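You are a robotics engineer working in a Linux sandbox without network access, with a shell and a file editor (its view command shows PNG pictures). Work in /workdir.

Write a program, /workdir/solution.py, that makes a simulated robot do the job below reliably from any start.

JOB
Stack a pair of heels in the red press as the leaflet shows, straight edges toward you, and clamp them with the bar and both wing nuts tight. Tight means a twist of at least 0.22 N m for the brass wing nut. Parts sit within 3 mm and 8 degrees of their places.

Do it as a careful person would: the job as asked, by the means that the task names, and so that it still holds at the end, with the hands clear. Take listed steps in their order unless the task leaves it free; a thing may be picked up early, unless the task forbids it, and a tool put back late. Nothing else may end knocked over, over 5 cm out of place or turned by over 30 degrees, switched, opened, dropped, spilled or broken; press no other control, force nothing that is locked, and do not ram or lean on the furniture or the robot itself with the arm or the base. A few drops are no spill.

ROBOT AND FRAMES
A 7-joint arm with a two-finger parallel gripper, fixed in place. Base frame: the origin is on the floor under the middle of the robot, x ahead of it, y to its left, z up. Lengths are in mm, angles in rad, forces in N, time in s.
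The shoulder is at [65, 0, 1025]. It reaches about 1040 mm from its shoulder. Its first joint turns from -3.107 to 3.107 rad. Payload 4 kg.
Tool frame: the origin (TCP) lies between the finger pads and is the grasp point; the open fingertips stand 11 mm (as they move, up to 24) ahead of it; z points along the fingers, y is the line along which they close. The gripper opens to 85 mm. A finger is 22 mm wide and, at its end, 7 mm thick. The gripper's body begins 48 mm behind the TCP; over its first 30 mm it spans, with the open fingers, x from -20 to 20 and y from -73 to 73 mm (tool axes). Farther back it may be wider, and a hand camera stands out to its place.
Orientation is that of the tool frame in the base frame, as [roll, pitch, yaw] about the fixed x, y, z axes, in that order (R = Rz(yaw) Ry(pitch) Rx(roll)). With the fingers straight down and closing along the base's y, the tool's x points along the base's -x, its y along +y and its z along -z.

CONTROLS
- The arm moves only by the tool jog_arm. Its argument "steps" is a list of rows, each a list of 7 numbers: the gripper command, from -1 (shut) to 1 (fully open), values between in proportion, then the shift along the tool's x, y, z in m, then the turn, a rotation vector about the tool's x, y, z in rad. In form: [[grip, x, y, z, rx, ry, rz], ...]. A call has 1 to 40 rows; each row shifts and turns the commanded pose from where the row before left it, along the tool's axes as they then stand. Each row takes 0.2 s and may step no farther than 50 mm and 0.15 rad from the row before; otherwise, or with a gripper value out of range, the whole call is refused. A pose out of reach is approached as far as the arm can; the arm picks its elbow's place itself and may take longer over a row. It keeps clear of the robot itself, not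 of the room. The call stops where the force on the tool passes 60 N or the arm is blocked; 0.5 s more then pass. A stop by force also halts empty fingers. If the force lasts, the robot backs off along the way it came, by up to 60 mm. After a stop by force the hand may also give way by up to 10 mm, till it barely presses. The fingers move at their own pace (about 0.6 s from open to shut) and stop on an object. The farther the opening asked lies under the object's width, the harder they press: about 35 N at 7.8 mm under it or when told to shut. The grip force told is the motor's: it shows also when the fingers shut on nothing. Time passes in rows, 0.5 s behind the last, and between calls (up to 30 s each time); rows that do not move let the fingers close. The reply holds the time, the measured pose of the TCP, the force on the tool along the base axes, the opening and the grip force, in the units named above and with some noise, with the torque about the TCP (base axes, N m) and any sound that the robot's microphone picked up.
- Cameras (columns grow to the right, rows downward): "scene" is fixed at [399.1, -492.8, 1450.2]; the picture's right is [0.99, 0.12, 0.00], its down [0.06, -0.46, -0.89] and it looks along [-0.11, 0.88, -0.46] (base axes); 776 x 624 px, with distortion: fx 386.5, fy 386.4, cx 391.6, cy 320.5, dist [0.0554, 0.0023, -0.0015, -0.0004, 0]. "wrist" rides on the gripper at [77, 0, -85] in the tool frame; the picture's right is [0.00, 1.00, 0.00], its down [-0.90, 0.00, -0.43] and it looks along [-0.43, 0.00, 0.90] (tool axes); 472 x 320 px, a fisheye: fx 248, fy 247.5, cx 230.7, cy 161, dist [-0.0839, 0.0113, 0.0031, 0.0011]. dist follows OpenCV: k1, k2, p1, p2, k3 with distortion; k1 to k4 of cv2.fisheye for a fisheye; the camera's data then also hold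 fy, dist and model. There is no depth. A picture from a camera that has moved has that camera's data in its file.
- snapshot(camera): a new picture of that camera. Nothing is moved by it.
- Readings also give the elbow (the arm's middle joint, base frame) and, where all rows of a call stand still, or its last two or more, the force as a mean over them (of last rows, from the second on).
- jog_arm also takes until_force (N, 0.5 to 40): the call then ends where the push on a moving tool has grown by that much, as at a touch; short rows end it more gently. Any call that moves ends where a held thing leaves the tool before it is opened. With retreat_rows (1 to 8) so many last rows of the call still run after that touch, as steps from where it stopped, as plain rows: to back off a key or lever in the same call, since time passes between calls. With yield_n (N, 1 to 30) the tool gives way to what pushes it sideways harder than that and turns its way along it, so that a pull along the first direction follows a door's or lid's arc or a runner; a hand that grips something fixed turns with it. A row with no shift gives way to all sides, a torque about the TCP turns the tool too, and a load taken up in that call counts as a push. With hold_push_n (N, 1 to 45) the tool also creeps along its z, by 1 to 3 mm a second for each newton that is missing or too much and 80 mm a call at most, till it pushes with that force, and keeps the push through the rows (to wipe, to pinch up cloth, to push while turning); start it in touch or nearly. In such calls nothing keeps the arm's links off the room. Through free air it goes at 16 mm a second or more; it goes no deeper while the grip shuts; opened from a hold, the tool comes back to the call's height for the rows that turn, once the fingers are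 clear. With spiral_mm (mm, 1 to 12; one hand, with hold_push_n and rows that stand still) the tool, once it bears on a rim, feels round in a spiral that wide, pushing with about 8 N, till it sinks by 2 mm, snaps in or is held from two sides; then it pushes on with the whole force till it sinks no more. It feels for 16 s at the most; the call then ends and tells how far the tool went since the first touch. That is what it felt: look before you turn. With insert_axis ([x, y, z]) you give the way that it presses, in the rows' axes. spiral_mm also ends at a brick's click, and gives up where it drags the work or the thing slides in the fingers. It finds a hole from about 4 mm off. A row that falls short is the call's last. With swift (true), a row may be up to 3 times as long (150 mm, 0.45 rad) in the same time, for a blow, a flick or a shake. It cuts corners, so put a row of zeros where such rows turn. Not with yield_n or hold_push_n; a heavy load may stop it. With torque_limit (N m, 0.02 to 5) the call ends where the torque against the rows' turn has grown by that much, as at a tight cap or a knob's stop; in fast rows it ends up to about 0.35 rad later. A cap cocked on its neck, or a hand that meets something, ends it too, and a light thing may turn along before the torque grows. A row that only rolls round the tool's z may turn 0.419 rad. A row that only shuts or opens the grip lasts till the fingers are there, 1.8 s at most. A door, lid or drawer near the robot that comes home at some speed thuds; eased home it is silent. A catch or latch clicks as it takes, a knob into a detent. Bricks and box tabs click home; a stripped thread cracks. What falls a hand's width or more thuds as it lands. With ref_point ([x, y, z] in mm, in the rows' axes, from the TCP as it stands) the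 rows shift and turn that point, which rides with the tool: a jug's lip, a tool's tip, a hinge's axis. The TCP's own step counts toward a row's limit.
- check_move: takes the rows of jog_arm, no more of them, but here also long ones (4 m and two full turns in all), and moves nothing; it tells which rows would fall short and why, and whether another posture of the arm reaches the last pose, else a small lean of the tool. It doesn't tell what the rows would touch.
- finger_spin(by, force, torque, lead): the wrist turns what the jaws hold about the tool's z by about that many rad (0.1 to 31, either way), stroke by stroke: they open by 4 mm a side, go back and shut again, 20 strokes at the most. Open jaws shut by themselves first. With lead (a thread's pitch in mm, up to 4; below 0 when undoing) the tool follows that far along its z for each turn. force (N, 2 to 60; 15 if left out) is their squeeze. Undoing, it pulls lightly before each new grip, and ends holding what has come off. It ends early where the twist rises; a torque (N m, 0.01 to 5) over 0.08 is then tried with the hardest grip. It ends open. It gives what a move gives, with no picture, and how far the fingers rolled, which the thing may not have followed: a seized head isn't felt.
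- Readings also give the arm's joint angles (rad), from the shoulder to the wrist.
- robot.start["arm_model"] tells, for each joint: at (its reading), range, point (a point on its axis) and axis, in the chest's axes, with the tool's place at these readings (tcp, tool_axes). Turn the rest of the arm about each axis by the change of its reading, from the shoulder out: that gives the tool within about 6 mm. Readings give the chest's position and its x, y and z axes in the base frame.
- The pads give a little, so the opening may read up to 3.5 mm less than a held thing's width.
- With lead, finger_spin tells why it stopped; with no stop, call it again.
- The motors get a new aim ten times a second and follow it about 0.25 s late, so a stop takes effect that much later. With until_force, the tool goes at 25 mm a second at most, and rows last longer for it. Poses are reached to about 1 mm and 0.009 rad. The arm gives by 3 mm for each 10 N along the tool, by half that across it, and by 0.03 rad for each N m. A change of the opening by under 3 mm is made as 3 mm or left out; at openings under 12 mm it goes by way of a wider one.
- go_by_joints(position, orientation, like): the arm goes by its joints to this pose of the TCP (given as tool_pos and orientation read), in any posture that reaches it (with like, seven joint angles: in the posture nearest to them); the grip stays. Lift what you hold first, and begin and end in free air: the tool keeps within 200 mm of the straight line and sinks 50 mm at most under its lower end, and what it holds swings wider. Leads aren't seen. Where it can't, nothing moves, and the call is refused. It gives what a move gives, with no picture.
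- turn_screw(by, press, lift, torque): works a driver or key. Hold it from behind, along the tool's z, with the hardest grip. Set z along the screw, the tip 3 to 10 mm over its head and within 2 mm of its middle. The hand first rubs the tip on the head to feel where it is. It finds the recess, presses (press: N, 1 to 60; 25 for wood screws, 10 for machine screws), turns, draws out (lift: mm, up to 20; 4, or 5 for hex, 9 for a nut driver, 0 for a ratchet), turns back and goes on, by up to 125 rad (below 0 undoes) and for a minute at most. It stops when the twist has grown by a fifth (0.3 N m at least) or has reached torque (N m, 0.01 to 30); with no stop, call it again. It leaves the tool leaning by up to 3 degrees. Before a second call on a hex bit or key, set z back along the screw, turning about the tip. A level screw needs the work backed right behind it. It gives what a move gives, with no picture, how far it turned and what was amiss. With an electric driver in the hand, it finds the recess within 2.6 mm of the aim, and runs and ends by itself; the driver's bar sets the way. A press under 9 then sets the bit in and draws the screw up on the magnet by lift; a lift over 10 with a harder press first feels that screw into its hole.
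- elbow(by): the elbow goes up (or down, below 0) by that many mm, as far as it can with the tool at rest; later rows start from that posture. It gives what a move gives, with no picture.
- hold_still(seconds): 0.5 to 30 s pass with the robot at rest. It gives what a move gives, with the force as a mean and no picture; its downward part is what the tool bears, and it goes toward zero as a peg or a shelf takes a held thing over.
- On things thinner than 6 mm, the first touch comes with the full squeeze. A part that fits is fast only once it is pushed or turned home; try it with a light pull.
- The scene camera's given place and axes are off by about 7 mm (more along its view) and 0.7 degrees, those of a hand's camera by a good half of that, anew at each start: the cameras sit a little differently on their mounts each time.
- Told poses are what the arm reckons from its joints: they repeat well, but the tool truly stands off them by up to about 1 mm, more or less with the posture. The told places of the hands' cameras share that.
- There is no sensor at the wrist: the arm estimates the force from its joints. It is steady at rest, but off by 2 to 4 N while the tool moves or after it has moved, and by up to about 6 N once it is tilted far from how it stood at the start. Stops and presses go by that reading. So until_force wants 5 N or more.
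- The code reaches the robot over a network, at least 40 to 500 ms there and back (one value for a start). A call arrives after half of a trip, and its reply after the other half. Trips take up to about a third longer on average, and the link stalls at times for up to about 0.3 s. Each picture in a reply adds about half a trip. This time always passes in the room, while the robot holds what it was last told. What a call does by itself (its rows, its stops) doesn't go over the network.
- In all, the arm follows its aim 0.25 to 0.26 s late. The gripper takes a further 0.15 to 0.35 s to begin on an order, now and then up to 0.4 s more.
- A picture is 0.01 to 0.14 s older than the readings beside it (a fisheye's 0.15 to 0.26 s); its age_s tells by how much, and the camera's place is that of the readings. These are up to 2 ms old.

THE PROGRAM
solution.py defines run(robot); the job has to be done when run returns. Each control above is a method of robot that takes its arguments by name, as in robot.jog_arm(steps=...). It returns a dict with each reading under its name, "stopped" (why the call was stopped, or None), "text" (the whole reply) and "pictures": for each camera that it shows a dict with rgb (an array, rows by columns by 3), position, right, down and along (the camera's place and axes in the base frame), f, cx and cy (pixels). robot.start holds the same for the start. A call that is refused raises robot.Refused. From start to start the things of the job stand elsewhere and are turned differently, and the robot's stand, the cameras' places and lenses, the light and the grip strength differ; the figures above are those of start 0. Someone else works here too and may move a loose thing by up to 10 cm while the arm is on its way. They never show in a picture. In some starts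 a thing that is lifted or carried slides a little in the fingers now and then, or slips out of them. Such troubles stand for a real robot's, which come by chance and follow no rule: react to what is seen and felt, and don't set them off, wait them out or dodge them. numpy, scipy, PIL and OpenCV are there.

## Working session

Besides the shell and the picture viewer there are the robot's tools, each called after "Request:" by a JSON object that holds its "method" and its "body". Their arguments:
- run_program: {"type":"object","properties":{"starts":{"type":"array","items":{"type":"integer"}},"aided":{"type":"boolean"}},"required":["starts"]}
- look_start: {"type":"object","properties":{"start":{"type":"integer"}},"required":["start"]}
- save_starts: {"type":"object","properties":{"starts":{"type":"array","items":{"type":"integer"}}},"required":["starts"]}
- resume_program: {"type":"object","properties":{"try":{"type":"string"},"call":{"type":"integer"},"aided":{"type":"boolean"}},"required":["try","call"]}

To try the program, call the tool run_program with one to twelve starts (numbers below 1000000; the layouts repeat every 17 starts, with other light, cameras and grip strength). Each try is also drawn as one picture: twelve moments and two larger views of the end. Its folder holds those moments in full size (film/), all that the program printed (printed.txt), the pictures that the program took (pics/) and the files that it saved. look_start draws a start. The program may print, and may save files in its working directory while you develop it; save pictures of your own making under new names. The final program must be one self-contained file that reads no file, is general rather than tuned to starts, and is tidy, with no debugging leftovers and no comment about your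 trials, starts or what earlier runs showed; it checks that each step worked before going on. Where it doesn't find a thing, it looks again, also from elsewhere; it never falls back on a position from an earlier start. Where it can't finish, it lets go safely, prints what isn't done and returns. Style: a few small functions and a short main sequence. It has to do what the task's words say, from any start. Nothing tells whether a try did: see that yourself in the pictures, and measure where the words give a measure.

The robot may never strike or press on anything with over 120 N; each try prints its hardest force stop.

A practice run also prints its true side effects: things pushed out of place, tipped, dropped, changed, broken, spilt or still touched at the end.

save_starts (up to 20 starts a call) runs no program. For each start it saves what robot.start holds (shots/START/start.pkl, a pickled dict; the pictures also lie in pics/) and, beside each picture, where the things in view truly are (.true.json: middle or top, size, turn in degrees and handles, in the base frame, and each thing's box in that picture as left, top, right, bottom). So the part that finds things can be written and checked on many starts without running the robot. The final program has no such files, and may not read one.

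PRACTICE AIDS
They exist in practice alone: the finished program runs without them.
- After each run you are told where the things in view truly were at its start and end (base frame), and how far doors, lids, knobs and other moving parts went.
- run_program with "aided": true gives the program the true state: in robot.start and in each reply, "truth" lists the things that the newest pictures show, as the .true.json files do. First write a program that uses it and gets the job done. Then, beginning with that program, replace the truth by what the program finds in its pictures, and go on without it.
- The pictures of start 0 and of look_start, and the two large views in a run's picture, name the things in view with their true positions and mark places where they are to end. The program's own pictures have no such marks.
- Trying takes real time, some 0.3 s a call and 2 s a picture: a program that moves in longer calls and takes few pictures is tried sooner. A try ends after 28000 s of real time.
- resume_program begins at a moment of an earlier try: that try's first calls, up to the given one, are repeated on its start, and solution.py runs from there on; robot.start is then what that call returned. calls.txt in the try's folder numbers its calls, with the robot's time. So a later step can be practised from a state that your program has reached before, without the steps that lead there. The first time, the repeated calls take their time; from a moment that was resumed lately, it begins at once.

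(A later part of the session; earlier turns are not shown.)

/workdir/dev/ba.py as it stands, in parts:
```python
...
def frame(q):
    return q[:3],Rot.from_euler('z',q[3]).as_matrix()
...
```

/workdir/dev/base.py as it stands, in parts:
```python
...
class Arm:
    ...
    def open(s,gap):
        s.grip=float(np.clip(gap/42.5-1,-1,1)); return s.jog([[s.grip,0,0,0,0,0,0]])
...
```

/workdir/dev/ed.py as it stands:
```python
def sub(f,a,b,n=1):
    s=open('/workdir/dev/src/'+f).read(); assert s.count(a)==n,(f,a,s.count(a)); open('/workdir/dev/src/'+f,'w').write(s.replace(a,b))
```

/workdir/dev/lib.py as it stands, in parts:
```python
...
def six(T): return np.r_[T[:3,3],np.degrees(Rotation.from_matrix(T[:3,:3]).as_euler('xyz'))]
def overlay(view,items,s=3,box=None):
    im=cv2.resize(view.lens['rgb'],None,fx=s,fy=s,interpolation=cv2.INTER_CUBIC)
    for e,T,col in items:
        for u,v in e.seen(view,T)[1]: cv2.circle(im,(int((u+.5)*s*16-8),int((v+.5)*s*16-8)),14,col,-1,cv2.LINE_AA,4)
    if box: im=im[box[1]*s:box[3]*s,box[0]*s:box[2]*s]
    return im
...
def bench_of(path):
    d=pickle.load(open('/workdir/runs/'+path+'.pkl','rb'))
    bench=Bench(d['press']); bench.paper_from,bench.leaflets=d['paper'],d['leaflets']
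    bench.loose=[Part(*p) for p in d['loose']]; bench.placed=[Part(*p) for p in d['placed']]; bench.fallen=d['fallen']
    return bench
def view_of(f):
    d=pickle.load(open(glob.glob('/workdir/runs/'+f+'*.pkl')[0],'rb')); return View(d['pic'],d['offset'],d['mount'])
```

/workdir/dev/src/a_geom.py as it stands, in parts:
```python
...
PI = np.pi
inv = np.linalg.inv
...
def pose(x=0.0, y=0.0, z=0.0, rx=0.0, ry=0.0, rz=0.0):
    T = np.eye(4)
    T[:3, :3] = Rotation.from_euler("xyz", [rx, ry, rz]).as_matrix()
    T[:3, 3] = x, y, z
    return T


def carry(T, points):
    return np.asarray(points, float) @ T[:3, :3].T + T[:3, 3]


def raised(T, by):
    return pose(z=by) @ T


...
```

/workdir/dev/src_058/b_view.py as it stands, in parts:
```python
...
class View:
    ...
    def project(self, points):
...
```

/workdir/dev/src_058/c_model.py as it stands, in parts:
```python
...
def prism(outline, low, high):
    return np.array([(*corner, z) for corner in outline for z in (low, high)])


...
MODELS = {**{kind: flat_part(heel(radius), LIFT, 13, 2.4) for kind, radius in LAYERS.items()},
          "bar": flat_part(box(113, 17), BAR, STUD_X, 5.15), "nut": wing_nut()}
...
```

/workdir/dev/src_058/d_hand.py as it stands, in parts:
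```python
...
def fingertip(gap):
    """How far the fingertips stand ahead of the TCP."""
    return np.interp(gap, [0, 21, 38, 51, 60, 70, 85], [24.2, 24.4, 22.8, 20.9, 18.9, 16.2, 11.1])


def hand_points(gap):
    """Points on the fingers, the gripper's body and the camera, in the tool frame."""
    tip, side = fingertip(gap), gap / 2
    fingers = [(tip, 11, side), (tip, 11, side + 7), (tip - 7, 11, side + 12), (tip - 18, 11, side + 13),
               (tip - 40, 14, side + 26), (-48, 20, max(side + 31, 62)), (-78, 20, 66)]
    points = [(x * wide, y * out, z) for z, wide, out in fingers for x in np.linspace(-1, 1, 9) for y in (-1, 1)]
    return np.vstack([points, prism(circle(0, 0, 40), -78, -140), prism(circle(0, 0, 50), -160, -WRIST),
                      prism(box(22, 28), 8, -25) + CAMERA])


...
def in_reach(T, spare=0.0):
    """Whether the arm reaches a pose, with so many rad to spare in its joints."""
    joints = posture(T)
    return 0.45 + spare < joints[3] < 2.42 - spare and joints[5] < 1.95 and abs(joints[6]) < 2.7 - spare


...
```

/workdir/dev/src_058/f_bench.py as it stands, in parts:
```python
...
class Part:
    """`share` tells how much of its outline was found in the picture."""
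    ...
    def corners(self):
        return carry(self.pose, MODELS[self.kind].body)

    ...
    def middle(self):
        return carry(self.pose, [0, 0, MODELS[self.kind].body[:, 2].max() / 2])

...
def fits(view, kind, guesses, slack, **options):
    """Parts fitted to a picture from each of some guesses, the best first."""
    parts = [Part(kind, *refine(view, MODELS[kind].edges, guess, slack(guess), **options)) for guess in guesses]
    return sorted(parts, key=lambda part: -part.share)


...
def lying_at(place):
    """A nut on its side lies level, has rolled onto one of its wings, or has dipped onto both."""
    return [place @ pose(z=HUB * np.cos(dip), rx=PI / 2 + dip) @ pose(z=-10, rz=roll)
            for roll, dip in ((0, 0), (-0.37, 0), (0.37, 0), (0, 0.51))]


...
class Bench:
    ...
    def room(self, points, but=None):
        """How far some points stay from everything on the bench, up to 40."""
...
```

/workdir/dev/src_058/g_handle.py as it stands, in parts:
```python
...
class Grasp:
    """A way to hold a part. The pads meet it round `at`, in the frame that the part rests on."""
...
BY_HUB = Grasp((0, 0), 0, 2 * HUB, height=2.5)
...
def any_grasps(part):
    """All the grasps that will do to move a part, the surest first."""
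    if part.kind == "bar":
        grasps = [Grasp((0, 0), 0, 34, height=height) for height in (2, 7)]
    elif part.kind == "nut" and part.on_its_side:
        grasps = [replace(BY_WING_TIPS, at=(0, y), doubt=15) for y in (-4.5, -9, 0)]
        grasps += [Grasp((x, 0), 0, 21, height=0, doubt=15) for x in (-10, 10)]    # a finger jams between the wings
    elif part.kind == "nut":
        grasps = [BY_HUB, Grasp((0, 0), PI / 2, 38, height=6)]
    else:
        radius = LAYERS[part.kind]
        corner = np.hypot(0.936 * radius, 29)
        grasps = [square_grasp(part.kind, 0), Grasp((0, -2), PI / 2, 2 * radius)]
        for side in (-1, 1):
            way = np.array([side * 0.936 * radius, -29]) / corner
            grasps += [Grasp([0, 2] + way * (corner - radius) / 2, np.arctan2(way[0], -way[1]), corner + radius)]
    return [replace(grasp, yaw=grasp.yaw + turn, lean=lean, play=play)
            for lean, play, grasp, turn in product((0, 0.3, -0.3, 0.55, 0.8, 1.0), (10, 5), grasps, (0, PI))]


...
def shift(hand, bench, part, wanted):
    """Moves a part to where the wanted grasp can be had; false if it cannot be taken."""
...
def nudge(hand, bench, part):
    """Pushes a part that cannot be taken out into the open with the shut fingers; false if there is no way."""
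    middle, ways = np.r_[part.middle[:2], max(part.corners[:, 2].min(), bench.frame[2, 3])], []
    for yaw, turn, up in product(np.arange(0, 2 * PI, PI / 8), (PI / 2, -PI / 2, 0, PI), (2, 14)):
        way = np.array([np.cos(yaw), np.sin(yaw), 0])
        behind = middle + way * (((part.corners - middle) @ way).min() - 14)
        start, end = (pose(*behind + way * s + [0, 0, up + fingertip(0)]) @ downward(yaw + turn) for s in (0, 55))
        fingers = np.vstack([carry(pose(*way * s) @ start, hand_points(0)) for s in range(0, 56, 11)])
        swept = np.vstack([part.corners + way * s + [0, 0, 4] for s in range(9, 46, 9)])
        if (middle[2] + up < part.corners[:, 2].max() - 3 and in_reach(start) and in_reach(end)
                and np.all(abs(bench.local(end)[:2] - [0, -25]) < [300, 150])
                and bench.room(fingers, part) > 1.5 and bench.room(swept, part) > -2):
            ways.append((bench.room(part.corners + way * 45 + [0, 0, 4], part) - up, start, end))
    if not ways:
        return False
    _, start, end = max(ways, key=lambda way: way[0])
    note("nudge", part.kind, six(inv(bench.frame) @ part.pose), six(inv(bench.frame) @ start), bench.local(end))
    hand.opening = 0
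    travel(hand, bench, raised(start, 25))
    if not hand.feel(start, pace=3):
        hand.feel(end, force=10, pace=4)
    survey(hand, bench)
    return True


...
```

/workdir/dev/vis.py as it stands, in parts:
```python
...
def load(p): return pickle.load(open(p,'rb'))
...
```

```bash
cd /workdir/runs && sed -n '/KEEP step11/,/KEEP step12/p' 059_start1011/notes.txt | cut -c1-170 | head -60; grep "nudge" 059_start1011/log.txt | cut -c1-260 | head -12; echo; sed -n '/KEEP step11/,/KEEP step12/p' 059_start1004/notes.txt | cut -c1-170 | head -60
```

```text
KEEP step11 516 1215.6
nut 1 0.07 [96.02 -0.05 44.78 -0.    0.   76.52] 1234.2
nudge nut [  0.52 -65.98  -0.     0.     0.    32.79] [  0.49 -40.42  38.2  180.     0.    90.08] [  0.57 -95.42  38.2 ]
shift nut yaw 4.71 w 38 lean 0 [ -2.05 -66.29] [ -30. -100.] 4 25
not there nut
nudge nut [  0.25 -66.02  -0.01   0.     0.    31.42] [  0.21 -40.83  38.2  180.     0.    90.08] [  0.29 -95.83  38.2 ]
not there nut
nudge nut [ -0.29 -67.14  -0.02   0.     0.    31.2 ] [ -0.33 -42.    38.2  180.     0.    90.08] [ -0.25 -97.    38.2 ]
shift nut yaw 0 w 21 lean 0.3 [ -2.81 -67.25] [ -30. -100.] 4 25
not there nut
nudge nut [  0.43 -66.09  -0.01   0.     0.    31.03] [  0.39 -40.99  38.2  180.     0.    90.08] [  0.47 -95.99  38.2 ]
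shift nut yaw 4.71 w 38 lean -0.3 [ -3.   -67.98] [ -60. -100.] 4 25
not there nut
nudge nut [ -0.57 -67.16  -0.02   0.     0.    30.9 ] [ -0.61 -42.11  38.2  180.     0.    90.08] [ -0.53 -97.11  38.2 ]
shift nut yaw 4.71 w 38 lean 0 [ -2.82 -68.3 ] [ -30. -100.] 4 25
not there nut
KEEP trouble612 612 1541.9
nut 1 0.06 [96.01 -0.01 44.27 -0.    0.   76.08] 1599.1
shift nut yaw 3.14 w 21 lean -0.3 [ -3.08 -68.46] [ -30. -100.] 4 25
not there nut
nudge nut [ -0.11 -67.57   0.07   0.23   0.47  31.36] [ -0.05 -42.37  38.2  180.     0.    90.08] [  0.03 -97.37  38.2 ]
nudge nut [-11.22 -69.1   24.85 146.66 -47.25  46.17] [ -2.71 -43.35  38.2  180.     0.    90.08] [ -2.63 -98.35  38.2 ]
shift nut yaw 0 w 21 lean 0 [ -0.45 -71.11] [ -60. -100.] 1.5 10
not there nut
shift nut yaw 4.71 w 38 lean -0.3 [ -1.72 -71.23] [ -60. -100.] 1.5 10
near nut 0.9 [-0.08 -0.39 -0.08  0.    0.   -0.55]
took nut level 0.0 gap 38.0 38 at [ -2. -71.  -0.   0.   0.  30.] 1756.8
near nut 0.79 [ 0.12  0.27 -0.02  0.    0.    0.92]
took nut level -1.22 gap 16.7 17.0 at [-61. -98.  -0.   0.   0.  61.] 1790.6
 load 0.73 0.78 [ 1.23 -0.12 -0.15] [ 1.54 -0.15 -0.56 -0.3   0.05 -1.42]
 line_up off [ 1.37 -0.61 21.31 -0.25 -0.12 -1.02] lag [-0.45 -0.14]
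 load 0.76 0.78 [ 0.61  0.11 -0.05] [ 1.05  0.03 -0.6  -0.4   0.14 -1.25]
 line_up off [-0.11  0.41 13.66 -0.17  0.07  0.23] lag [-0.02 -0.46]
touch [ 0.13 -0.14  6.16 -0.06  0.19  0.23] [0.054, 0.534, 0.056, 1.943, -0.047, 0.668, -1.517]
wound [  0.24  -0.62   5.76   0.23   0.19 -61.59] [-1.2, -1.5, 9.1] None
pulled 0.1 [1.1, -1.4, -0.5] stopped in row 9: the force on the tool changed by
KEEP step12 707 1822.5
524 1244.2 feel<nudge jog n9 d[0.0, 0.0, 25.0] {'until_force': 6} [426.1, 104.1, 779.4] F[1.1, 0.5, 2.5] T[-0.14, 0.02, -0.03] g0.0/21.8  []
525 1248.1 feel<nudge jog n14 d[-55.0, 0.0, 0.0] {'until_force': 10} [372.4, 104.7, 779.7] F[2.7, 0.2, 0.4] T[-0.11, 0.19, 0.1] g0.0/21.5  []
542 1303.0 feel<nudge jog n9 d[0.0, 0.0, 25.0] {'until_force': 6} [426.9, 105.5, 779.2] F[1.7, -0.3, 1.4] T[-0.05, 0.2, 0.06] g0.0/24.3  []
543 1306.7 feel<nudge jog n14 d[-55.0, 0.0, 0.0] {'until_force': 10} [372.8, 105.2, 779.7] F[5.0, 0.7, 0.0] T[-0.19, 0.59, 0.05] g0.0/24.1  []
560 1361.9 feel<nudge jog n9 d[0.0, 0.0, 25.0] {'until_force': 6} [426.4, 105.4, 778.9] F[0.5, 0.9, 1.1] T[-0.31, -0.14, 0.11] g0.0/23.8  []
561 1365.8 feel<nudge jog n14 d[-55.0, 0.0, 0.0] {'until_force': 10} [371.4, 105.2, 779.1] F[2.0, -0.1, 0.0] T[-0.12, 0.13, 0.11] g0.0/24.7  []
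578 1426.6 feel<nudge jog n9 d[0.0, 0.0, 25.0] {'until_force': 6} [427.4, 104.6, 778.7] F[1.6, -0.7, 2.9] T[-0.05, 0.06, 0.0] g0.0/24.2  []
579 1430.4 feel<nudge jog n14 d[-55.0, 0.0, 0.0] {'until_force': 10} [373.0, 105.3, 778.9] F[2.3, -0.7, 0.1] T[-0.08, 0.09, 0.02] g0.0/24.0  []
596 1492.3 feel<nudge jog n9 d[0.0, 0.0, 25.0] {'until_force': 6} [426.9, 105.3, 778.4] F[0.8, 0.6, 2.5] T[-0.08, -0.11, 0.01] g0.0/23.6  []
597 1496.2 feel<nudge jog n14 d[-55.0, 0.0, 0.0] {'until_force': 10} [372.3, 104.9, 778.8] F[3.2, 1.1, 0.5] T[-0.31, 0.2, 0.04] g0.0/23.5  []
637 1630.1 feel<nudge jog n9 d[0.0, 0.0, 25.0] {'until_force': 6} [425.3, 105.1, 779.4] F[1.3, 0.6, 1.9] T[-0.22, 0.01, -0.01] g0.0/22.4  []
638 1633.9 feel<nudge jog n14 d[-55.0, 0.0, 0.0] {'until_force': 10} [370.5, 105.2, 779.2] F[3.1, 1.2, -0.2] T[-0.24, 0.22, -0.04] g0.0/22.1  []

KEEP step11 499 914.7
nut 1 0.07 [ 96.03   0.07  47.89  -0.    -0.   103.95] 930.1
shift nut yaw 0 w 21 lean 0 [152.06  -2.46] [180.   5.] 4 25
near nut 0.86 [ 0.22  0.2  -0.35  0.   -0.49  0.97]
took nut level -1.19 gap 11.1 21 at [ 153.  -13.    9.   90.    0. -173.] 951.7
near nut 0.72 [ -0.71  -1.17   0.41  -9.39   1.64 -17.81]
missed nut 16.91 [160.86  11.72  27.01 168.1    0.    96.3 ]
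backing off
shift nut yaw 0 w 21 lean 0 [165.48   5.19] [180.   5.] 4 25
near nut 0.82 [-0.14  0.3  -0.02  1.8   0.04 -1.31]
took nut level -1.27 gap 14.1 21 at [ 166.   -5.    8.   90.   20. -176.] 1004.5
near nut 0.86 [ -0.51  -5.45   1.22 -29.85  -2.98 -13.  ]
missed nut 14.84 [167.61  11.05  25.76 168.92   0.   117.12]
backing off
shift nut yaw 1.57 w 38 lean 0 [174.02   6.47] [180.   5.] 4 25
near nut 0.86 [-0.03 -0.41 -0.58 -0.1   0.26  1.77]
missed nut 14.88 [170.62   4.36  25.67 168.63   0.   117.08]
backing off
shift nut yaw 4.71 w 38 lean 0 [173.92   6.05] [180.   5.] 4 25
not workable nut [ 177.65   -2.2     7.17   90.     22.25 -155.32]
shift nut yaw 0 w 21 lean 0 [173.47   6.89] [180.   5.] 4 25
near nut 0.74 [-0.6   0.14 -0.12  0.3   0.57 -0.74]
took nut level -0.99 gap 15.6 21 at [ 178.   -2.    8.   90.   20. -154.] 1095.3
near nut 0.84 [ -0.4   -4.75   1.27 -29.72  -3.66 -14.91]
missed nut 7.28 [168.77  14.83  26.28 168.93   0.   115.1 ]
backing off
shift nut yaw 0 w 21 lean 0 [175.01  10.02] [180.   5.] 4 25
near nut 0.72 [-0.22  0.28 -0.23  1.05 -0.21 -1.24]
took nut level -1.17 gap 14.1 21 at [ 179.    1.    8.   90.   20. -156.] 1147.5
near nut 0.9 [ -0.32  -5.33   0.88 -29.74  -2.79 -12.18]
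missed nut 13.51 [169.53  12.76  25.68 169.83   0.   104.83]
backing off
KEEP trouble618 618 1173.4
nut 1 0.06 [95.98  0.03 45.95 -0.    0.   99.45] 1214.2
shift nut yaw 0 w 21 lean 0 [173.18   7.87] [180.   5.] 4 25
near nut 0.81 [-0.29  0.23  0.1   0.99  0.28 -1.73]
took nut level -1.06 gap 15.3 21 at [ 177.   -2.    8.   90.   20. -166.] 1237.4
KEEP trouble650 650 1238.7
nut 1 0.08 [95.96 -0.1  45.39  0.    0.   98.86] 1285.3
near nut 0.76 [ 0.04 -0.97  0.07  0.23  0.78  9.85]
near nut 0.74 [-0.63 -0.34 -0.17 -0.07  1.71 -7.41]
took nut level -0.66 gap 38.1 38 at [188.  16.  12. 119.   2. 171.] 1306.5
stand [  -0. -135.] 0 0.51 [50, 50, 50, 50, 50] [  9.28   2.08   7.76  90.06   6.17 -87.46] 1319.4
not there nut
near nut 0.72 [-1.16 -0.19  0.1  -2.31  3.86 -8.46]
near nut 0.82 [ 0.44 -0.27 -0.37  0.68 -1.96  3.89]
took nut level -0.7 gap 38.4 38 at [  10. -136.    8.   90.   19.  -89.] 1351.1
stand [ 180. -135.] 0 0.01 [50, 50, 50, 50, 50, 50, 50, 50, 50, 50] [ -0.62  -0.08   2.19  21.88   0.74 -97.05] 1363.2
near nut 0.85 [ 0.29  0.17 -0.02  0.    0.   -0.28]
took nut level -0.54 gap 16.8 17.0 at [ 183. -137.   -0.    0.    0. -100.] 1388.2
 load 0.71 0.77 [ 0.31  0.13 -0.45] [ 1.52  0.2  -1.97 -0.16  0.05 -0.36]
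 line_up off [-0.11 -0.68 21.38 -0.21  0.55 -0.19] lag [-0.57  0.07]
 load 0.74 0.79 [ 0.38  0.37 -0.45] [ 1.21  0.35 -1.53 -0.28  0.6  -0.01]
 line_up off [-0.33  0.03 14.08 -0.13  0.22  0.08] lag [-0.57  0.16]
touch [ 0.02  0.24  6.58 -0.13  0.22  0.08] [0.663, 0.752, 0.124, 1.482, -0.12, 0.92, -1.281]
wound [ -0.02  -0.53   6.18  -0.02   0.21 -75.44] [-3.9, -1.8, 11.4] None
pulled 0.1 [-1.2, -0.2, -0.2] stopped in row 13: the force on the tool changed b
KEEP step12 734 1410.8
```

```bash
cd /workdir/dev && cat lib.py | head -60; cat t37.py | head -30; python3 - <<'EOF'
import glob,pickle
for f in sorted(glob.glob('/workdir/runs/059_start1004/v*.pkl')):
    d=pickle.load(open(f,'rb'))
    if 925<d['t']<1180: print(f[-24:],d['t'],round(d['gap']))
EOF
```

```text
import glob, pickle, os, sys
_d=os.path.dirname(os.path.abspath(__file__))
for _f in sorted(glob.glob(_d+'/src/*.py')): exec(compile(open(_f).read(),_f,'exec'))
from vis import load, save, grid
np.set_printoptions(precision=2,suppress=True,linewidth=170)
def six(T): return np.r_[T[:3,3],np.degrees(Rotation.from_matrix(T[:3,:3]).as_euler('xyz'))]
def overlay(view,items,s=3,box=None):
    im=cv2.resize(view.lens['rgb'],None,fx=s,fy=s,interpolation=cv2.INTER_CUBIC)
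    for e,T,col in items:
        for u,v in e.seen(view,T)[1]: cv2.circle(im,(int((u+.5)*s*16-8),int((v+.5)*s*16-8)),14,col,-1,cv2.LINE_AA,4)
    if box: im=im[box[1]*s:box[3]*s,box[0]*s:box[2]*s]
    return im
import json
def views(d,who='*'):
    return [pickle.load(open(f,'rb')) for f in sorted(glob.glob(f'{d}/v*_{who}.pkl'))]
def truth(s):
    return json.load(open(sorted(glob.glob(f'{_d}/../shots/{s%17}/pics/*scene*.true.json'))[0]))
def note(*a): print(*a)
def bench_of(path):
    d=pickle.load(open('/workdir/runs/'+path+'.pkl','rb'))
    bench=Bench(d['press']); bench.paper_from,bench.leaflets=d['paper'],d['leaflets']
    bench.loose=[Part(*p) for p in d['loose']]; bench.placed=[Part(*p) for p in d['placed']]; bench.fallen=d['fallen']
    return bench
def view_of(f):
    d=pickle.load(open(glob.glob('/workdir/runs/'+f+'*.pkl')[0],'rb')); return View(d['pic'],d['offset'],d['mount'])
from lib import *
run=sys.argv[1]; b=bench_of(run+'/'+sys.argv[2]); x,y=map(float,sys.argv[3].split(',')); b.fallen={'nut'}; ims=[]
for n in sys.argv[4:]:
    v=view_of(f'{run}/v{n}'); u=v.project(carry(b.frame,[x,y,8])).astype(int)
    ps=[p for p in b.sight(v) if p.kind=='nut']
    print(n,[(round(p.share,2),six(inv(b.frame)@p.pose).round().tolist()) for p in ps])
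    u=np.clip(u,35,[437,285])
    a=overlay(v,[],s=6,box=(u[0]-35,u[1]-35,u[0]+35,u[1]+35)); c=overlay(v,[(MODELS['nut'].edges,p.pose,(0,255,0)) for p in ps],s=6,box=(u[0]-35,u[1]-35,u[0]+35,u[1]+35))
    ims.append(np.vstack([a,c]))
cv2.imwrite('/tmp/a.png',np.hstack(ims)[...,::-1])
art1004/v090_see_nut.pkl 930.1 61
rt1004/v091_close_in.pkl 941.0 31
1004/v092_look_again.pkl 945.9 30
rt1004/v093_close_in.pkl 966.5 46
1004/v094_look_again.pkl 975.5 46
rt1004/v095_close_in.pkl 992.0 32
1004/v096_look_again.pkl 998.6 32
rt1004/v097_close_in.pkl 1019.0 46
1004/v098_look_again.pkl 1027.7 45
rt1004/v099_close_in.pkl 1041.5 48
1004/v100_look_again.pkl 1048.1 48
rt1004/v101_close_in.pkl 1067.6 48
rt1004/v102_close_in.pkl 1081.9 31
1004/v103_look_again.pkl 1088.8 31
rt1004/v104_close_in.pkl 1109.2 45
1004/v105_look_again.pkl 1117.6 45
rt1004/v106_close_in.pkl 1134.1 31
1004/v107_look_again.pkl 1141.3 31
rt1004/v108_close_in.pkl 1161.3 45
1004/v109_look_again.pkl 1169.6 45
```

```bash
cd /workdir/dev && cat > t40.py <<'EOF'
from lib import *
run='059_start1004'; b=bench_of(run+'/state_step11'); ims=[]
for n in ['093','094','097','098','100','104','105','109']:
    v=view_of(f'{run}/v{n}')
    res=[]
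    for yaw in np.radians([-190,-175,-160,-145]):
        res+=fits(v,'nut',lying_at(b.frame@pose(175,6,rz=yaw)),resting)
    res.sort(key=lambda p:-p.share)
    print(n,[(round(p.share,2),six(inv(b.frame)@p.pose).round().astype(int).tolist()) for p in res[:4]])
    u=np.clip(v.project(res[0].middle).astype(int),55,[417,265]); box=(u[0]-55,u[1]-55,u[0]+55,u[1]+55)
    ims.append(overlay(v,[(MODELS['nut'].edges,res[0].pose,(0,255,0))],s=4,box=box))
cv2.imwrite('/tmp/a.png',np.vstack([np.hstack(ims[:4]),np.hstack(ims[4:])])[...,::-1])
EOF
python3 t40.py; awk '$2>964 && $2<990' ../runs/059_start1004/log.txt | cut -c1-250
```

```text
093 [(np.float64(0.32), [177, 1, 12, 119, -1, -139]), (np.float64(0.29), [179, -1, 8, 90, -2, -141]), (np.float64(0.27), [179, -2, 8, 90, -22, -144]), (np.float64(0.22), [177, -3, 8, 90, -22, -155])]
094 [(np.float64(0.15), [179, 1, 12, 119, -1, -137]), (np.float64(0.14), [181, -3, 9, 90, -22, -145]), (np.float64(0.13), [175, -4, 9, 90, -22, -172]), (np.float64(0.12), [179, -5, 9, 90, -24, -158])]
097 [(np.float64(0.77), [177, -1, 12, 119, 7, -157]), (np.float64(0.77), [177, -1, 12, 119, 7, -157]), (np.float64(0.75), [177, -3, 8, 90, 4, -157]), (np.float64(0.75), [177, -2, 8, 90, 5, -157])]
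098 [(np.float64(0.77), [178, -2, 8, 90, 20, -152]), (np.float64(0.75), [179, -2, 8, 90, 22, -151]), (np.float64(0.74), [178, -2, 8, 90, 22, -152]), (np.float64(0.55), [178, -2, 8, 90, 5, -159])]
100 [(np.float64(0.71), [178, -2, 8, 90, 23, -152]), (np.float64(0.69), [178, -2, 8, 90, 23, -151]), (np.float64(0.56), [177, -2, 8, 90, 7, -158]), (np.float64(0.55), [178, -2, 8, 90, 9, -156])]
104 [(np.float64(0.79), [178, 2, 12, 119, 6, -159]), (np.float64(0.39), [172, 0, 8, 90, 0, -179]), (np.float64(0.36), [172, 0, 8, 90, -18, 172]), (np.float64(0.34), [177, -2, 12, 119, -5, -173])]
105 [(np.float64(0.6), [179, 1, 8, 90, 22, -155]), (np.float64(0.5), [178, 0, 12, 119, -4, -169]), (np.float64(0.5), [177, 0, 12, 119, 0, -166]), (np.float64(0.47), [180, 1, 8, 90, 22, -152])]
109 [(np.float64(0.79), [177, -2, 8, 90, 22, -164]), (np.float64(0.79), [177, -2, 8, 90, 20, -164]), (np.float64(0.79), [177, -2, 8, 90, 22, -163]), (np.float64(0.78), [177, -2, 8, 90, 20, -164])]
521 965.5 complete<go jog n19 d[7.2, -9.7, -58.0] {} [562.3, 252.1, 867.7] F[-0.8, -2.1, -0.8] T[0.32, -0.04, 0.02] g45.6/0.1  []
522 966.5 look<_lk jog n2 d[-0.0, 0.0, 0.0] {} [562.3, 252.1, 867.5] F[-0.9, -2.2, -0.7] T[0.34, -0.04, 0.02] g45.6/0.1  ['mean force: [-0.86, -2.16, -0.68]']
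524 973.5 complete<go jog n15 d[4.8, -8.8, -1.5] {} [558.8, 261.2, 869.5] F[-1.3, -1.3, 1.2] T[0.18, -0.13, 0.01] g45.6/0.0  []
525 974.5 complete<go jog n2 d[0.0, -3.5, 74.9] {} [558.8, 261.9, 793.8] F[0.9, -0.3, 0.5] T[0.08, 0.19, 0.02] g45.6/0.0  []
526 975.5 look<_lk jog n2 d[0.0, 0.0, 0.0] {} [558.4, 261.7, 794.0] F[1.1, -0.1, 0.1] T[0.02, 0.23, 0.03] g45.6/0.0  ['mean force: [1.02, -0.13, 0.07]']
528 976.9 complete<go jog n2 d[0.1, -4.2, 6.1] {} [556.1, 264.6, 787.9] F[-0.4, -0.8, 0.2] T[0.18, 0.07, 0.02] g45.6/0.0  []
529 978.2 feel<take jog n12 d[-0.0, -7.0, 33.3] {'until_force': 6} [556.4, 264.6, 784.5] F[-0.4, 0.3, 1.3] T[0.04, 0.09, -0.01] g45.6/0.2 stopped in row 3: the force on the tool changed by as much as was asked; the commanded pos []
530 979.0 complete<go jog n1 d[-0.0, 2.3, -13.1] {} [555.9, 264.7, 797.9] F[0.1, -0.2, -0.2] T[0.0, 0.07, 0.01] g45.6/0.1  []
```

View /tmp/a.png

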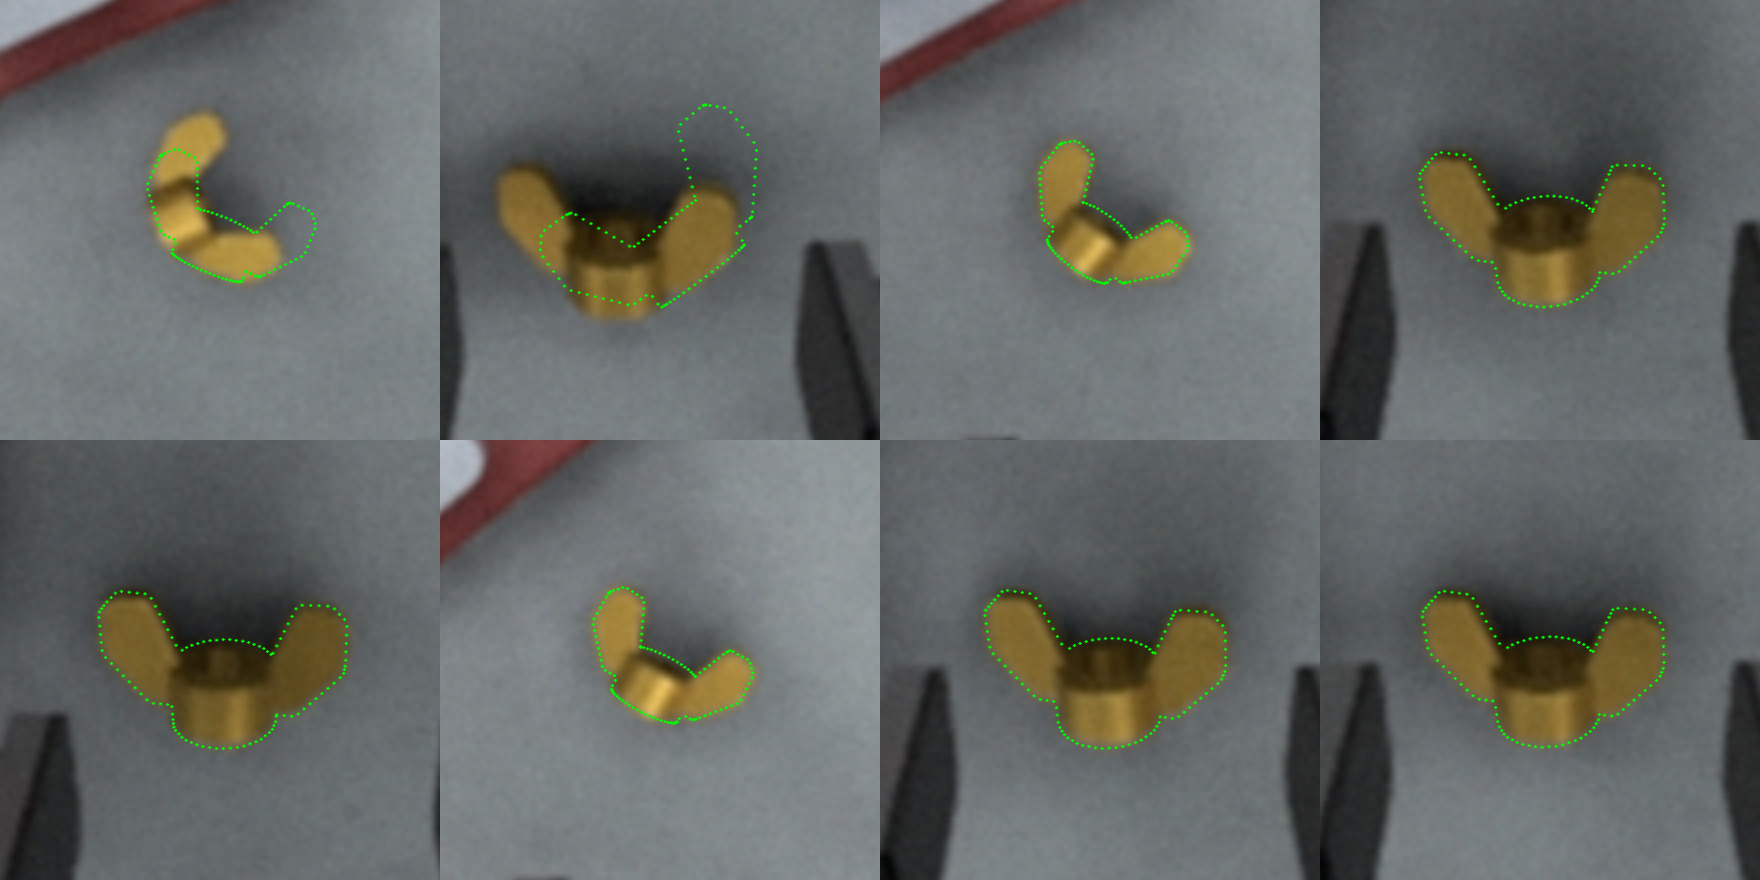

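```bash
cd /workdir/runs && grep "feel<take" 059_start1004/log.txt | cut -c1-215; echo; grep -h "^missed" 04[4-9]_*/notes.txt 05*/notes.txt | cut -c1-100; sed -n '529p' 059_start1004/calls.txt | cut -c1-300
```

```text
58 102.4 feel<take jog n12 d[0.0, -0.0, 34.0] {'until_force': 6} [280.6, 456.6, 756.4] F[-1.7, -0.2, 2.0] T[-0.18, -0.15, 0.13] g69.3/0.1 stopped in row 11: the force on the tool changed by as much as was asked; the
79 140.8 feel<take jog n12 d[0.0, -0.0, 34.0] {'until_force': 6} [500.8, 157.6, 756.7] F[-1.6, -0.3, 3.0] T[-0.16, -0.13, 0.02] g68.4/1.2 stopped in row 11: the force on the tool changed by as much as was asked; the
94 168.6 feel<take jog n12 d[0.0, 0.0, 34.0] {'until_force': 6} [493.8, 173.4, 757.0] F[-1.9, -1.0, 3.9] T[0.03, -0.31, 0.04] g66.9/0.7 stopped in row 11: the force on the tool changed by as much as was asked; the c
121 212.4 feel<take jog n12 d[-0.0, -0.0, 34.0] {'until_force': 6} [359.3, 327.6, 757.0] F[-0.2, 0.1, 1.4] T[-0.03, 0.05, 0.08] g67.5/0.0 stopped in row 11: the force on the tool changed by as much as was asked; the
153 275.3 feel<take jog n12 d[-0.0, -0.0, 34.0] {'until_force': 6} [364.6, 331.6, 756.7] F[-1.0, 0.0, -0.2] T[-0.02, -0.07, -0.06] g67.2/0.2 stopped in row 11: the force on the tool changed by as much as was asked; 
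168 301.0 feel<take jog n12 d[0.0, -0.0, 34.0] {'until_force': 6} [258.6, 449.7, 757.9] F[0.4, 0.5, 1.5] T[-0.07, 0.04, -0.01] g64.5/0.0 stopped in row 11: the force on the tool changed by as much as was asked; the 
192 347.7 feel<take jog n12 d[0.0, 0.0, 34.0] {'until_force': 6} [193.1, 547.1, 756.8] F[0.4, -0.4, 1.1] T[-0.1, 0.16, 0.16] g67.2/0.7 stopped in row 12: the force on the tool changed by as much as was asked; the co
213 387.0 feel<take jog n12 d[-0.0, 0.0, 34.0] {'until_force': 6} [185.0, 397.5, 757.1] F[0.6, -0.5, 1.4] T[-0.03, 0.22, -0.01] g66.3/0.2 stopped in row 11: the force on the tool changed by as much as was asked; the
234 426.2 feel<take jog n12 d[-10.0, 0.0, 32.5] {'until_force': 6} [735.2, 231.1, 759.5] F[-0.2, 0.7, 2.0] T[-0.15, 0.19, -0.02] g66.0/0.0 stopped in row 12: the force on the tool changed by as much as was asked; th
249 448.1 feel<take jog n12 d[0.0, 0.0, 34.0] {'until_force': 6} [651.9, 207.5, 757.4] F[-2.0, -0.7, 1.2] T[0.0, -0.18, 0.1] g65.7/0.0 stopped in row 11: the force on the tool changed by as much as was asked; the co
276 491.8 feel<take jog n12 d[0.0, 0.0, 34.0] {'until_force': 6} [537.9, 414.4, 757.8] F[-0.9, 0.4, 1.7] T[-0.36, 0.07, -0.03] g64.8/1.1 stopped in row 12: the force on the tool changed by as much as was asked; the 
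297 523.1 feel<take jog n12 d[0.0, 0.0, 34.0] {'until_force': 6} [641.5, 289.8, 757.9] F[-1.3, 0.4, 0.5] T[-0.13, -0.09, 0.1] g63.9/0.1 stopped in row 12: the force on the tool changed by as much as was asked; the c
319 557.8 feel<take jog n12 d[0.0, 0.0, 34.0] {'until_force': 6} [304.1, 254.4, 761.6] F[-0.9, -1.0, 1.3] T[0.02, -0.11, 0.06] g43.5/0.2 stopped in row 10: the force on the tool changed by as much as was asked; the 
346 607.8 feel<take jog n12 d[-0.0, 0.2, 34.0] {'until_force': 6} [364.4, 539.0, 762.0] F[-1.5, -1.4, 1.3] T[0.11, -0.2, 0.2] g42.3/0.0 stopped in row 11: the force on the tool changed by as much as was asked; the c
359 622.3 feel<take jog n12 d[-0.0, 7.2, 33.2] {'until_force': 6} [367.1, 542.1, 766.9] F[-0.5, -1.4, 3.0] T[0.13, -0.02, 0.01] g45.3/0.1 stopped in row 10: the force on the tool changed by as much as was asked; the
378 658.9 feel<take jog n12 d[-0.0, -0.0, 34.0] {'until_force': 6} [469.3, 143.7, 763.7] F[0.0, 0.0, 1.1] T[-0.04, 0.03, 0.09] g27.6/0.1 stopped in row 11: the force on the tool changed by as much as was asked; the 
413 745.9 feel<take jog n12 d[-0.0, -0.0, 34.0] {'until_force': 6} [483.7, 167.4, 763.6] F[-1.0, -0.5, 2.0] T[-0.03, -0.08, -0.01] g27.3/0.1 stopped in row 11: the force on the tool changed by as much as was asked; 
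514 949.6 feel<take jog n12 d[-0.0, 0.0, 34.0] {'until_force': 6} [547.0, 255.0, 763.3] F[-0.8, -1.8, 1.2] T[0.23, 0.03, 0.12] g30.9/0.4 stopped in row 10: the force on the tool changed by as much as was asked; the 
529 978.2 feel<take jog n12 d[-0.0, -7.0, 33.3] {'until_force': 6} [556.4, 264.6, 784.5] F[-0.4, 0.3, 1.3] T[0.04, 0.09, -0.01] g45.6/0.2 stopped in row 3: the force on the tool changed by as much as was asked; the 
539 1002.4 feel<take jog n12 d[0.0, 0.0, 34.0] {'until_force': 6} [562.1, 249.4, 763.1] F[1.0, -0.2, 1.1] T[-0.03, 0.26, 0.12] g31.5/0.1 stopped in row 10: the force on the tool changed by as much as was asked; the 
554 1030.5 feel<take jog n12 d[0.0, -6.5, 33.4] {'until_force': 6} [561.0, 258.9, 781.3] F[0.6, -1.8, 0.8] T[0.25, 0.19, -0.03] g45.3/0.1 stopped in row 5: the force on the tool changed by as much as was asked; the 
564 1050.7 feel<take jog n12 d[-0.0, -6.7, 33.3] {'until_force': 6} [557.3, 253.5, 781.0] F[1.0, -1.8, 0.7] T[0.18, 0.24, 0.18] g48.3/0.0 stopped in row 4: the force on the tool changed by as much as was asked; the 
577 1092.5 feel<take jog n12 d[0.0, 0.0, 34.0] {'until_force': 6} [571.7, 248.8, 763.2] F[0.4, -0.8, 0.5] T[0.13, 0.12, 0.18] g31.5/0.2 stopped in row 10: the force on the tool changed by as much as was asked; the c
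592 1120.9 feel<take jog n12 d[-0.0, -6.5, 33.4] {'until_force': 6} [565.5, 258.6, 774.1] F[1.1, -2.5, 0.2] T[0.25, 0.04, 0.07] g44.7/0.1 stopped in row 7: the force on the tool changed by as much as was asked; the 
602 1145.2 feel<take jog n12 d[0.0, 0.0, 34.0] {'until_force': 6} [572.5, 252.6, 763.2] F[-0.9, -1.2, 1.9] T[0.21, -0.14, 0.18] g30.9/0.0 stopped in row 11: the force on the tool changed by as much as was asked; the
617 1172.6 feel<take jog n12 d[0.0, -6.0, 33.5] {'until_force': 6} [564.0, 259.2, 779.6] F[0.3, -4.3, 0.1] T[0.48, 0.01, 0.09] g45.3/0.1 stopped in row 5: the force on the tool changed by as much as was asked; the c
647 1235.3 feel<take jog n12 d[0.0, 0.0, 34.0] {'until_force': 6} [569.9, 249.1, 763.2] F[-1.9, -2.1, 1.3] T[0.2, -0.22, 0.14] g31.2/0.1 stopped in row 10: the force on the tool changed by as much as was asked; the 
679 1303.0 feel<take jog n12 d[-0.0, 1.1, 34.0] {'until_force': 6} [591.0, 258.4, 762.4] F[-0.2, -0.6, 1.5] T[0.08, -0.03, 0.03] g45.3/0.0 stopped in row 9: the force on the tool changed by as much as was asked; the
701 1347.8 feel<take jog n12 d[-0.0, -7.2, 33.2] {'until_force': 6} [329.5, 273.7, 766.9] F[-1.1, -1.9, 2.1] T[0.24, -0.11, 0.07] g44.7/0.2 stopped in row 10: the force on the tool changed by as much as was asked; t
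720 1386.2 feel<take jog n12 d[-0.0, -0.0, 34.0] {'until_force': 6} [467.5, 143.3, 763.8] F[0.0, -2.6, 0.3] T[0.43, 0.09, 0.05] g26.7/0.0 stopped in row 11: the force on the tool changed by as much as was asked; the

missed brown 5.47 [-262.84 -115.15   20.69  180.      0.     82.11]
missed bar 5.08 [-82.44 -82.89  25.08 180.     0.   178.43]
missed bar 4.96 [-64.57 -83.82  24.95 180.     0.    -1.6 ]
missed bar 5.14 [-73.65 -83.33  24.87 180.     0.   178.44]
missed bar 5.29 [-73.03 -83.59  24.71 180.     0.    -1.57]
missed bar 4.56 [-74.39 -83.24  26.9  180.   -17.19 178.46]
missed bar 4.17 [-72.44 -83.69  26.82 180.   -17.19  -1.54]
missed bar 4.7 [-71.61 -83.34  26.78 180.    17.19 178.42]
missed nut 14.69 [-61.37 -75.19  27.19 180.   -17.19 -33.54]
missed nut 4.11 [-89.59 -74.05  26.84 180.     0.   -29.6 ]
missed bar 5.02 [ -94.13  -78.18   25.39  179.86    0.12 -177.96]
missed nut 13.69 [-157.42   39.9    27.32 -168.99    0.     48.44]
missed nut 21.32 [ -60.91 -135.3    26.84  180.      0.     90.84]
missed nut 16.91 [160.86  11.72  27.01 168.1    0.    96.3 ]
missed nut 14.84 [167.61  11.05  25.76 168.92   0.   117.12]
missed nut 14.88 [170.62   4.36  25.67 168.63   0.   117.08]
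missed nut 7.28 [168.77  14.83  26.28 168.93   0.   115.1 ]
missed nut 13.51 [169.53  12.76  25.68 169.83   0.   104.83]
529 978.2 s jog_arm
```

```bash
cd /workdir/dev && cat > t41.py <<'EOF'
from lib import *
def dense(gap):
    tip, side = fingertip(gap), gap / 2
    f = np.array([(tip, 11, side), (tip, 11, side + 7), (tip - 7, 11, side + 12), (tip - 18, 11, side + 13),
               (tip - 40, 14, side + 26), (-48, 20, max(side + 31, 62)), (-78, 20, 66)])
    f=np.vstack([np.linspace(a,b,10) for a,b in zip(f,f[1:])])
    return np.array([(x * wide, y * out, z) for z, wide, out in f for x in np.linspace(-1, 1, 9) for y in (-1, 1)])
b=bench_of('059_start1004/state_step11'); b.loose=[]
for lev,g,gap in [(16.91,[160.86,11.72,27.01,168.1,0,96.3],45.6),(14.84,[167.61,11.05,25.76,168.92,0,117.12],45.3),(14.88,[170.62,4.36,25.67,168.63,0,117.08],48.3),(7.28,[168.77,14.83,26.28,168.93,0,115.1],44.7),(13.51,[169.53,12.76,25.68,169.83,0,104.83],45.3)]:
    T=b.frame@pose(*g[:3],*np.radians(g[3:]))
    print('goal: sparse',round(b.room(carry(T,hand_points(gap))+[0,0,1]),1),'dense',round(b.room(carry(T,dense(gap))+[0,0,1]),1),'at stop: dense',round(b.room(carry(raised(T,lev),dense(gap))),1),end=' ')
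    for lv in (lev,):
        top=carry(inv(raised(T,lv))@b.press,[[96,0,52],[113,0,44],[113,17,44],[113,-17,44]]); print(top.round(0).tolist())
EOF
python3 t41.py
```

```text
goal: sparse 0.8 dense -4.9 at stop: dense -3.5 [[-5.0, -60.0, -33.0], [-6.0, -45.0, -22.0], [10.0, -43.0, -22.0], [-23.0, -47.0, -22.0]]
goal: sparse -1.2 dense -5.2 at stop: dense -0.2 [[23.0, -63.0, -36.0], [15.0, -50.0, -25.0], [30.0, -42.0, -24.0], [-0.0, -57.0, -27.0]]
goal: sparse 6.1 dense -5.6 at stop: dense 0.2 [[30.0, -62.0, -36.0], [22.0, -49.0, -26.0], [37.0, -42.0, -24.0], [7.0, -57.0, -27.0]]
goal: sparse -0.9 dense -4.7 at stop: dense -2.9 [[17.0, -65.0, -44.0], [10.0, -51.0, -33.0], [26.0, -44.0, -32.0], [-5.0, -59.0, -34.0]]
goal: sparse 1.2 dense -4.3 at stop: dense -0.7 [[6.0, -69.0, -38.0], [2.0, -54.0, -27.0], [19.0, -50.0, -26.0], [-14.0, -58.0, -28.0]]
```

```bash
cd /workdir/dev && cat > /tmp/e.py <<'EOF'
from ed import sub
sub('d_hand.py','''    fingers = [(tip, 11, side), (tip, 11, side + 7), (tip - 7, 11, side + 12), (tip - 18, 11, side + 13),
               (tip - 40, 14, side + 26), (-48, 20, max(side + 31, 62)), (-78, 20, 66)]
    points = [(x * wide, y * out, z) for z, wide, out in fingers for x in np.linspace(-1, 1, 9) for y in (-1, 1)]
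    return np.vstack([points, prism(''','''    knees = np.array([(11, side, tip), (11, side + 7, tip), (11, side + 12, tip - 7), (11, side + 13, tip - 18),
                      (14, side + 26, tip - 40), (20, max(side + 31, 62), -48), (20, 66, -78)])
    profile = np.vstack([knees[:3], np.linspace(knees[2:-1], knees[3:], 6)[1:].reshape(-1, 3)])
    fingers = [profile * [x, y, 1] for x in np.linspace(-1, 1, 9) for y in (-1, 1)]
    return np.vstack([*fingers, prism(''')
sub('g_handle.py','''grasps = [BY_HUB, Grasp((0, 0), PI / 2, 38, height=6)]''','''grasps = [BY_HUB] + [Grasp((0, 0), PI / 2, 38, height=height) for height in (6, 14)]''')
sub('g_handle.py','''        if (middle[2] + up < part.corners[:, 2].max() - 3 and in_reach(start) and in_reach(end)
''','''        _, aside, above = carry(inv(pose(*middle, rz=yaw)), part.corners).T
        if (np.any((abs(aside) < 7) & (above > up + 3)) and in_reach(start) and in_reach(end)
''')
EOF
PYTHONPATH=. python3 /tmp/e.py; sed -n 12,24p src/d_hand.py; cat t35.py; cat > t42.py <<'EOF'
from lib import *
b=bench_of('059_start1011/state_step11'); print([(p.kind,six(inv(b.frame)@p.pose).round().tolist()) for p in b.loose])
def take(hand,bench,part,grasp): print('  TAKE',grasp); return False
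import time
for x,y,a in [(0.5,-66,32),(0,-62,0),(50,-60,10),(-100,-63,60),(135,0,80),(140,20,10),(0,62,5),(90,66,45)]:
    p=Part('nut',b.frame@pose(x,y,rz=np.radians(a))); b.loose=[p]; t=time.time()
    print(x,y,a,shift(None,b,p,BY_HUB),round(time.time()-t,1))
EOF
python3 t42.py
```

```text
    return np.interp(gap, [0, 21, 38, 51, 60, 70, 85], [24.2, 24.4, 22.8, 20.9, 18.9, 16.2, 11.1])


def hand_points(gap):
    """Points on the fingers, the gripper's body and the camera, in the tool frame."""
    tip, side = fingertip(gap), gap / 2
    knees = np.array([(11, side, tip), (11, side + 7, tip), (11, side + 12, tip - 7), (11, side + 13, tip - 18),
                      (14, side + 26, tip - 40), (20, max(side + 31, 62), -48), (20, 66, -78)])
    profile = np.vstack([knees[:3], np.linspace(knees[2:-1], knees[3:], 6)[1:].reshape(-1, 3)])
    fingers = [profile * [x, y, 1] for x in np.linspace(-1, 1, 9) for y in (-1, 1)]
    return np.vstack([*fingers, prism(circle(0, 0, 40), -78, -140), prism(circle(0, 0, 50), -160, -WRIST),
                      prism(box(22, 28), 8, -25) + CAMERA])

"""whole-job planner Monte Carlo over all layouts"""
from lib import *
import lib, time, re, collections
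lib.note=lambda *a:None
class H: load=None
class Nudged(Exception): pass
stats=collections.Counter(); cur={}
def take(hand,bench,part,grasp):
    if cur['move'] and rng.random()<0.25:
        cur['move']-=1
        for _ in range(50):
            r=rng.uniform(30,100); a=rng.uniform(0,7); x,y=bench.local(part.place)[:2]+[r*np.cos(a),r*np.sin(a)]
            place=bench.frame@pose(x,y,rz=heading(inv(bench.frame)@part.place)+rng.uniform(-.6,.6))
            new=Part(part.kind,place@inv(part.place)@part.pose)
            if -440<x<330 and -195<y<320 and bench.room(np.vstack([new.corners,new.middle])+[0,0,2],part)>3 and not any(distance(o.corners,new.corners)<3 for o in bench.loose if o is not part):
                part.pose=new.pose; break
        if not workable(bench,grasp,part,part,1.0): return False
    bench.loose.remove(part); hand.taken_at=grasp.tool(part); hand.pose=hand.taken_at; hand.load=Part(part.kind,inv(hand.pose)@part.pose); return True
def put_down(hand,bench,goal):
    stats['shift']+=1; bench.loose.append(Part(hand.load.kind,goal@hand.load.pose))
def travel(*a): raise Nudged()
def stand_up(hand,bench):
    for place, yaw in product(free_places(bench, bench.frame @ pose(y=-140)), (0, PI)):
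        T = downward(heading(bench.frame) + yaw, TIP_UP)
        T[:3, 3] = place[:3, 3] - Part("nut", T @ hand.load.pose).place[:3, 3]
        if (in_reach(T) and in_reach(raised(T, 110)) and abs(posture(T)[4]) < 1.8 and bench.room(carry(T, hand_points(60)) + [0, 0, 4]) > 20): break
    else: raise Trouble('no room to stand')
    bench.loose.append(Part("nut", place @ pose(rz=heading(inv(place) @ Part('nut',T@hand.load.pose).place))))
lib.take,lib.put_down,lib.travel,lib.stand_up=take,put_down,travel,stand_up
lay={}
for f in sorted(glob.glob('../runs/0[34][3-9]_start*/state_step0.pkl')):
    if 'leaflets' in pickle.load(open(f,'rb')): lay[int(re.search(r'start(\d+)',f).group(1))%17]=f[8:-4]
seed=int(sys.argv[1]); rng=np.random.default_rng(seed); N=int(sys.argv[2])
if seed==0: print(sorted(lay))
for L,path in sorted(lay.items()):
  for n in range(N):
    b=bench_of(path); h=H(); cur['move']=0 if seed==0 else 2; t=time.time(); res='ok'
    try:
        for kind,side in [(k,s) for k in LAYERS for s in SIDES]+[('bar',-1),('nut',-1),('nut',1)]:
            if kind=='nut': fetch_upright(h,b,side); b.placed.append(Part('nut',b.press@pose(side*STUD_X,0,44)))
            else: fetch(h,b,kind,side); b.placed.append(Part(kind,b.press@pose(0 if kind=='bar' else side*HEEL_X,0,[*LAYERS,'bar'].index(kind)*8)))
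    except Nudged: res='nudge'
    except Trouble as e: res=str(e)
    stats[res]+=1
    if res!='ok': print(L,path,res,kind,side,[(six(inv(b.frame)@p.place)[[0,1,5]].round().tolist(),round(np.hypot(*(p.pose[:2,3]-SHOULDER[:2])))) for p in b.loose if p.kind==kind],flush=True); pickle.dump((b.press,b.leaflets,[(p.kind,p.pose) for p in b.loose],[(p.kind,p.pose) for p in b.placed],kind,side),open(f'/tmp/mc_{seed}_{L}_{n}.pkl','wb'))
    stats['sec']+=time.time()-t
print(stats)
[('nut', [1.0, -66.0, -0.0, 0.0, 0.0, 33.0])]
shift nut yaw 4.71238898038469 w 38 lean 0 [  0.5 -66. ] [ -60. -100.] 1.5 10Traceback (most recent call last):
  File "/workdir/dev/t42.py", line 7, in <module>
    print(x,y,a,shift(None,b,p,BY_HUB),round(time.time()-t,1))
                ~~~~~^^^^^^^^^^^^^^^^^
  File "/workdir/dev/src/g_handle.py", line 181, in shift
    if take(hand, bench, part, grasp):
       ~~~~^^^^^^^^^^^^^^^^^^^^^^^^^^
  File "/workdir/dev/src/g_handle.py", line 114, in take
    if not close_in(hand, bench, part, grasp):
           ~~~~~~~~^^^^^^^^^^^^^^^^^^^^^^^^^^
  File "/workdir/dev/src/g_handle.py", line 82, in close_in
    hand.opening = grasp.width + grasp.play
    ^^^^^^^^^^^^
AttributeError: 'NoneType' object has no attribute 'opening' and no __dict__ for setting new attributes
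```

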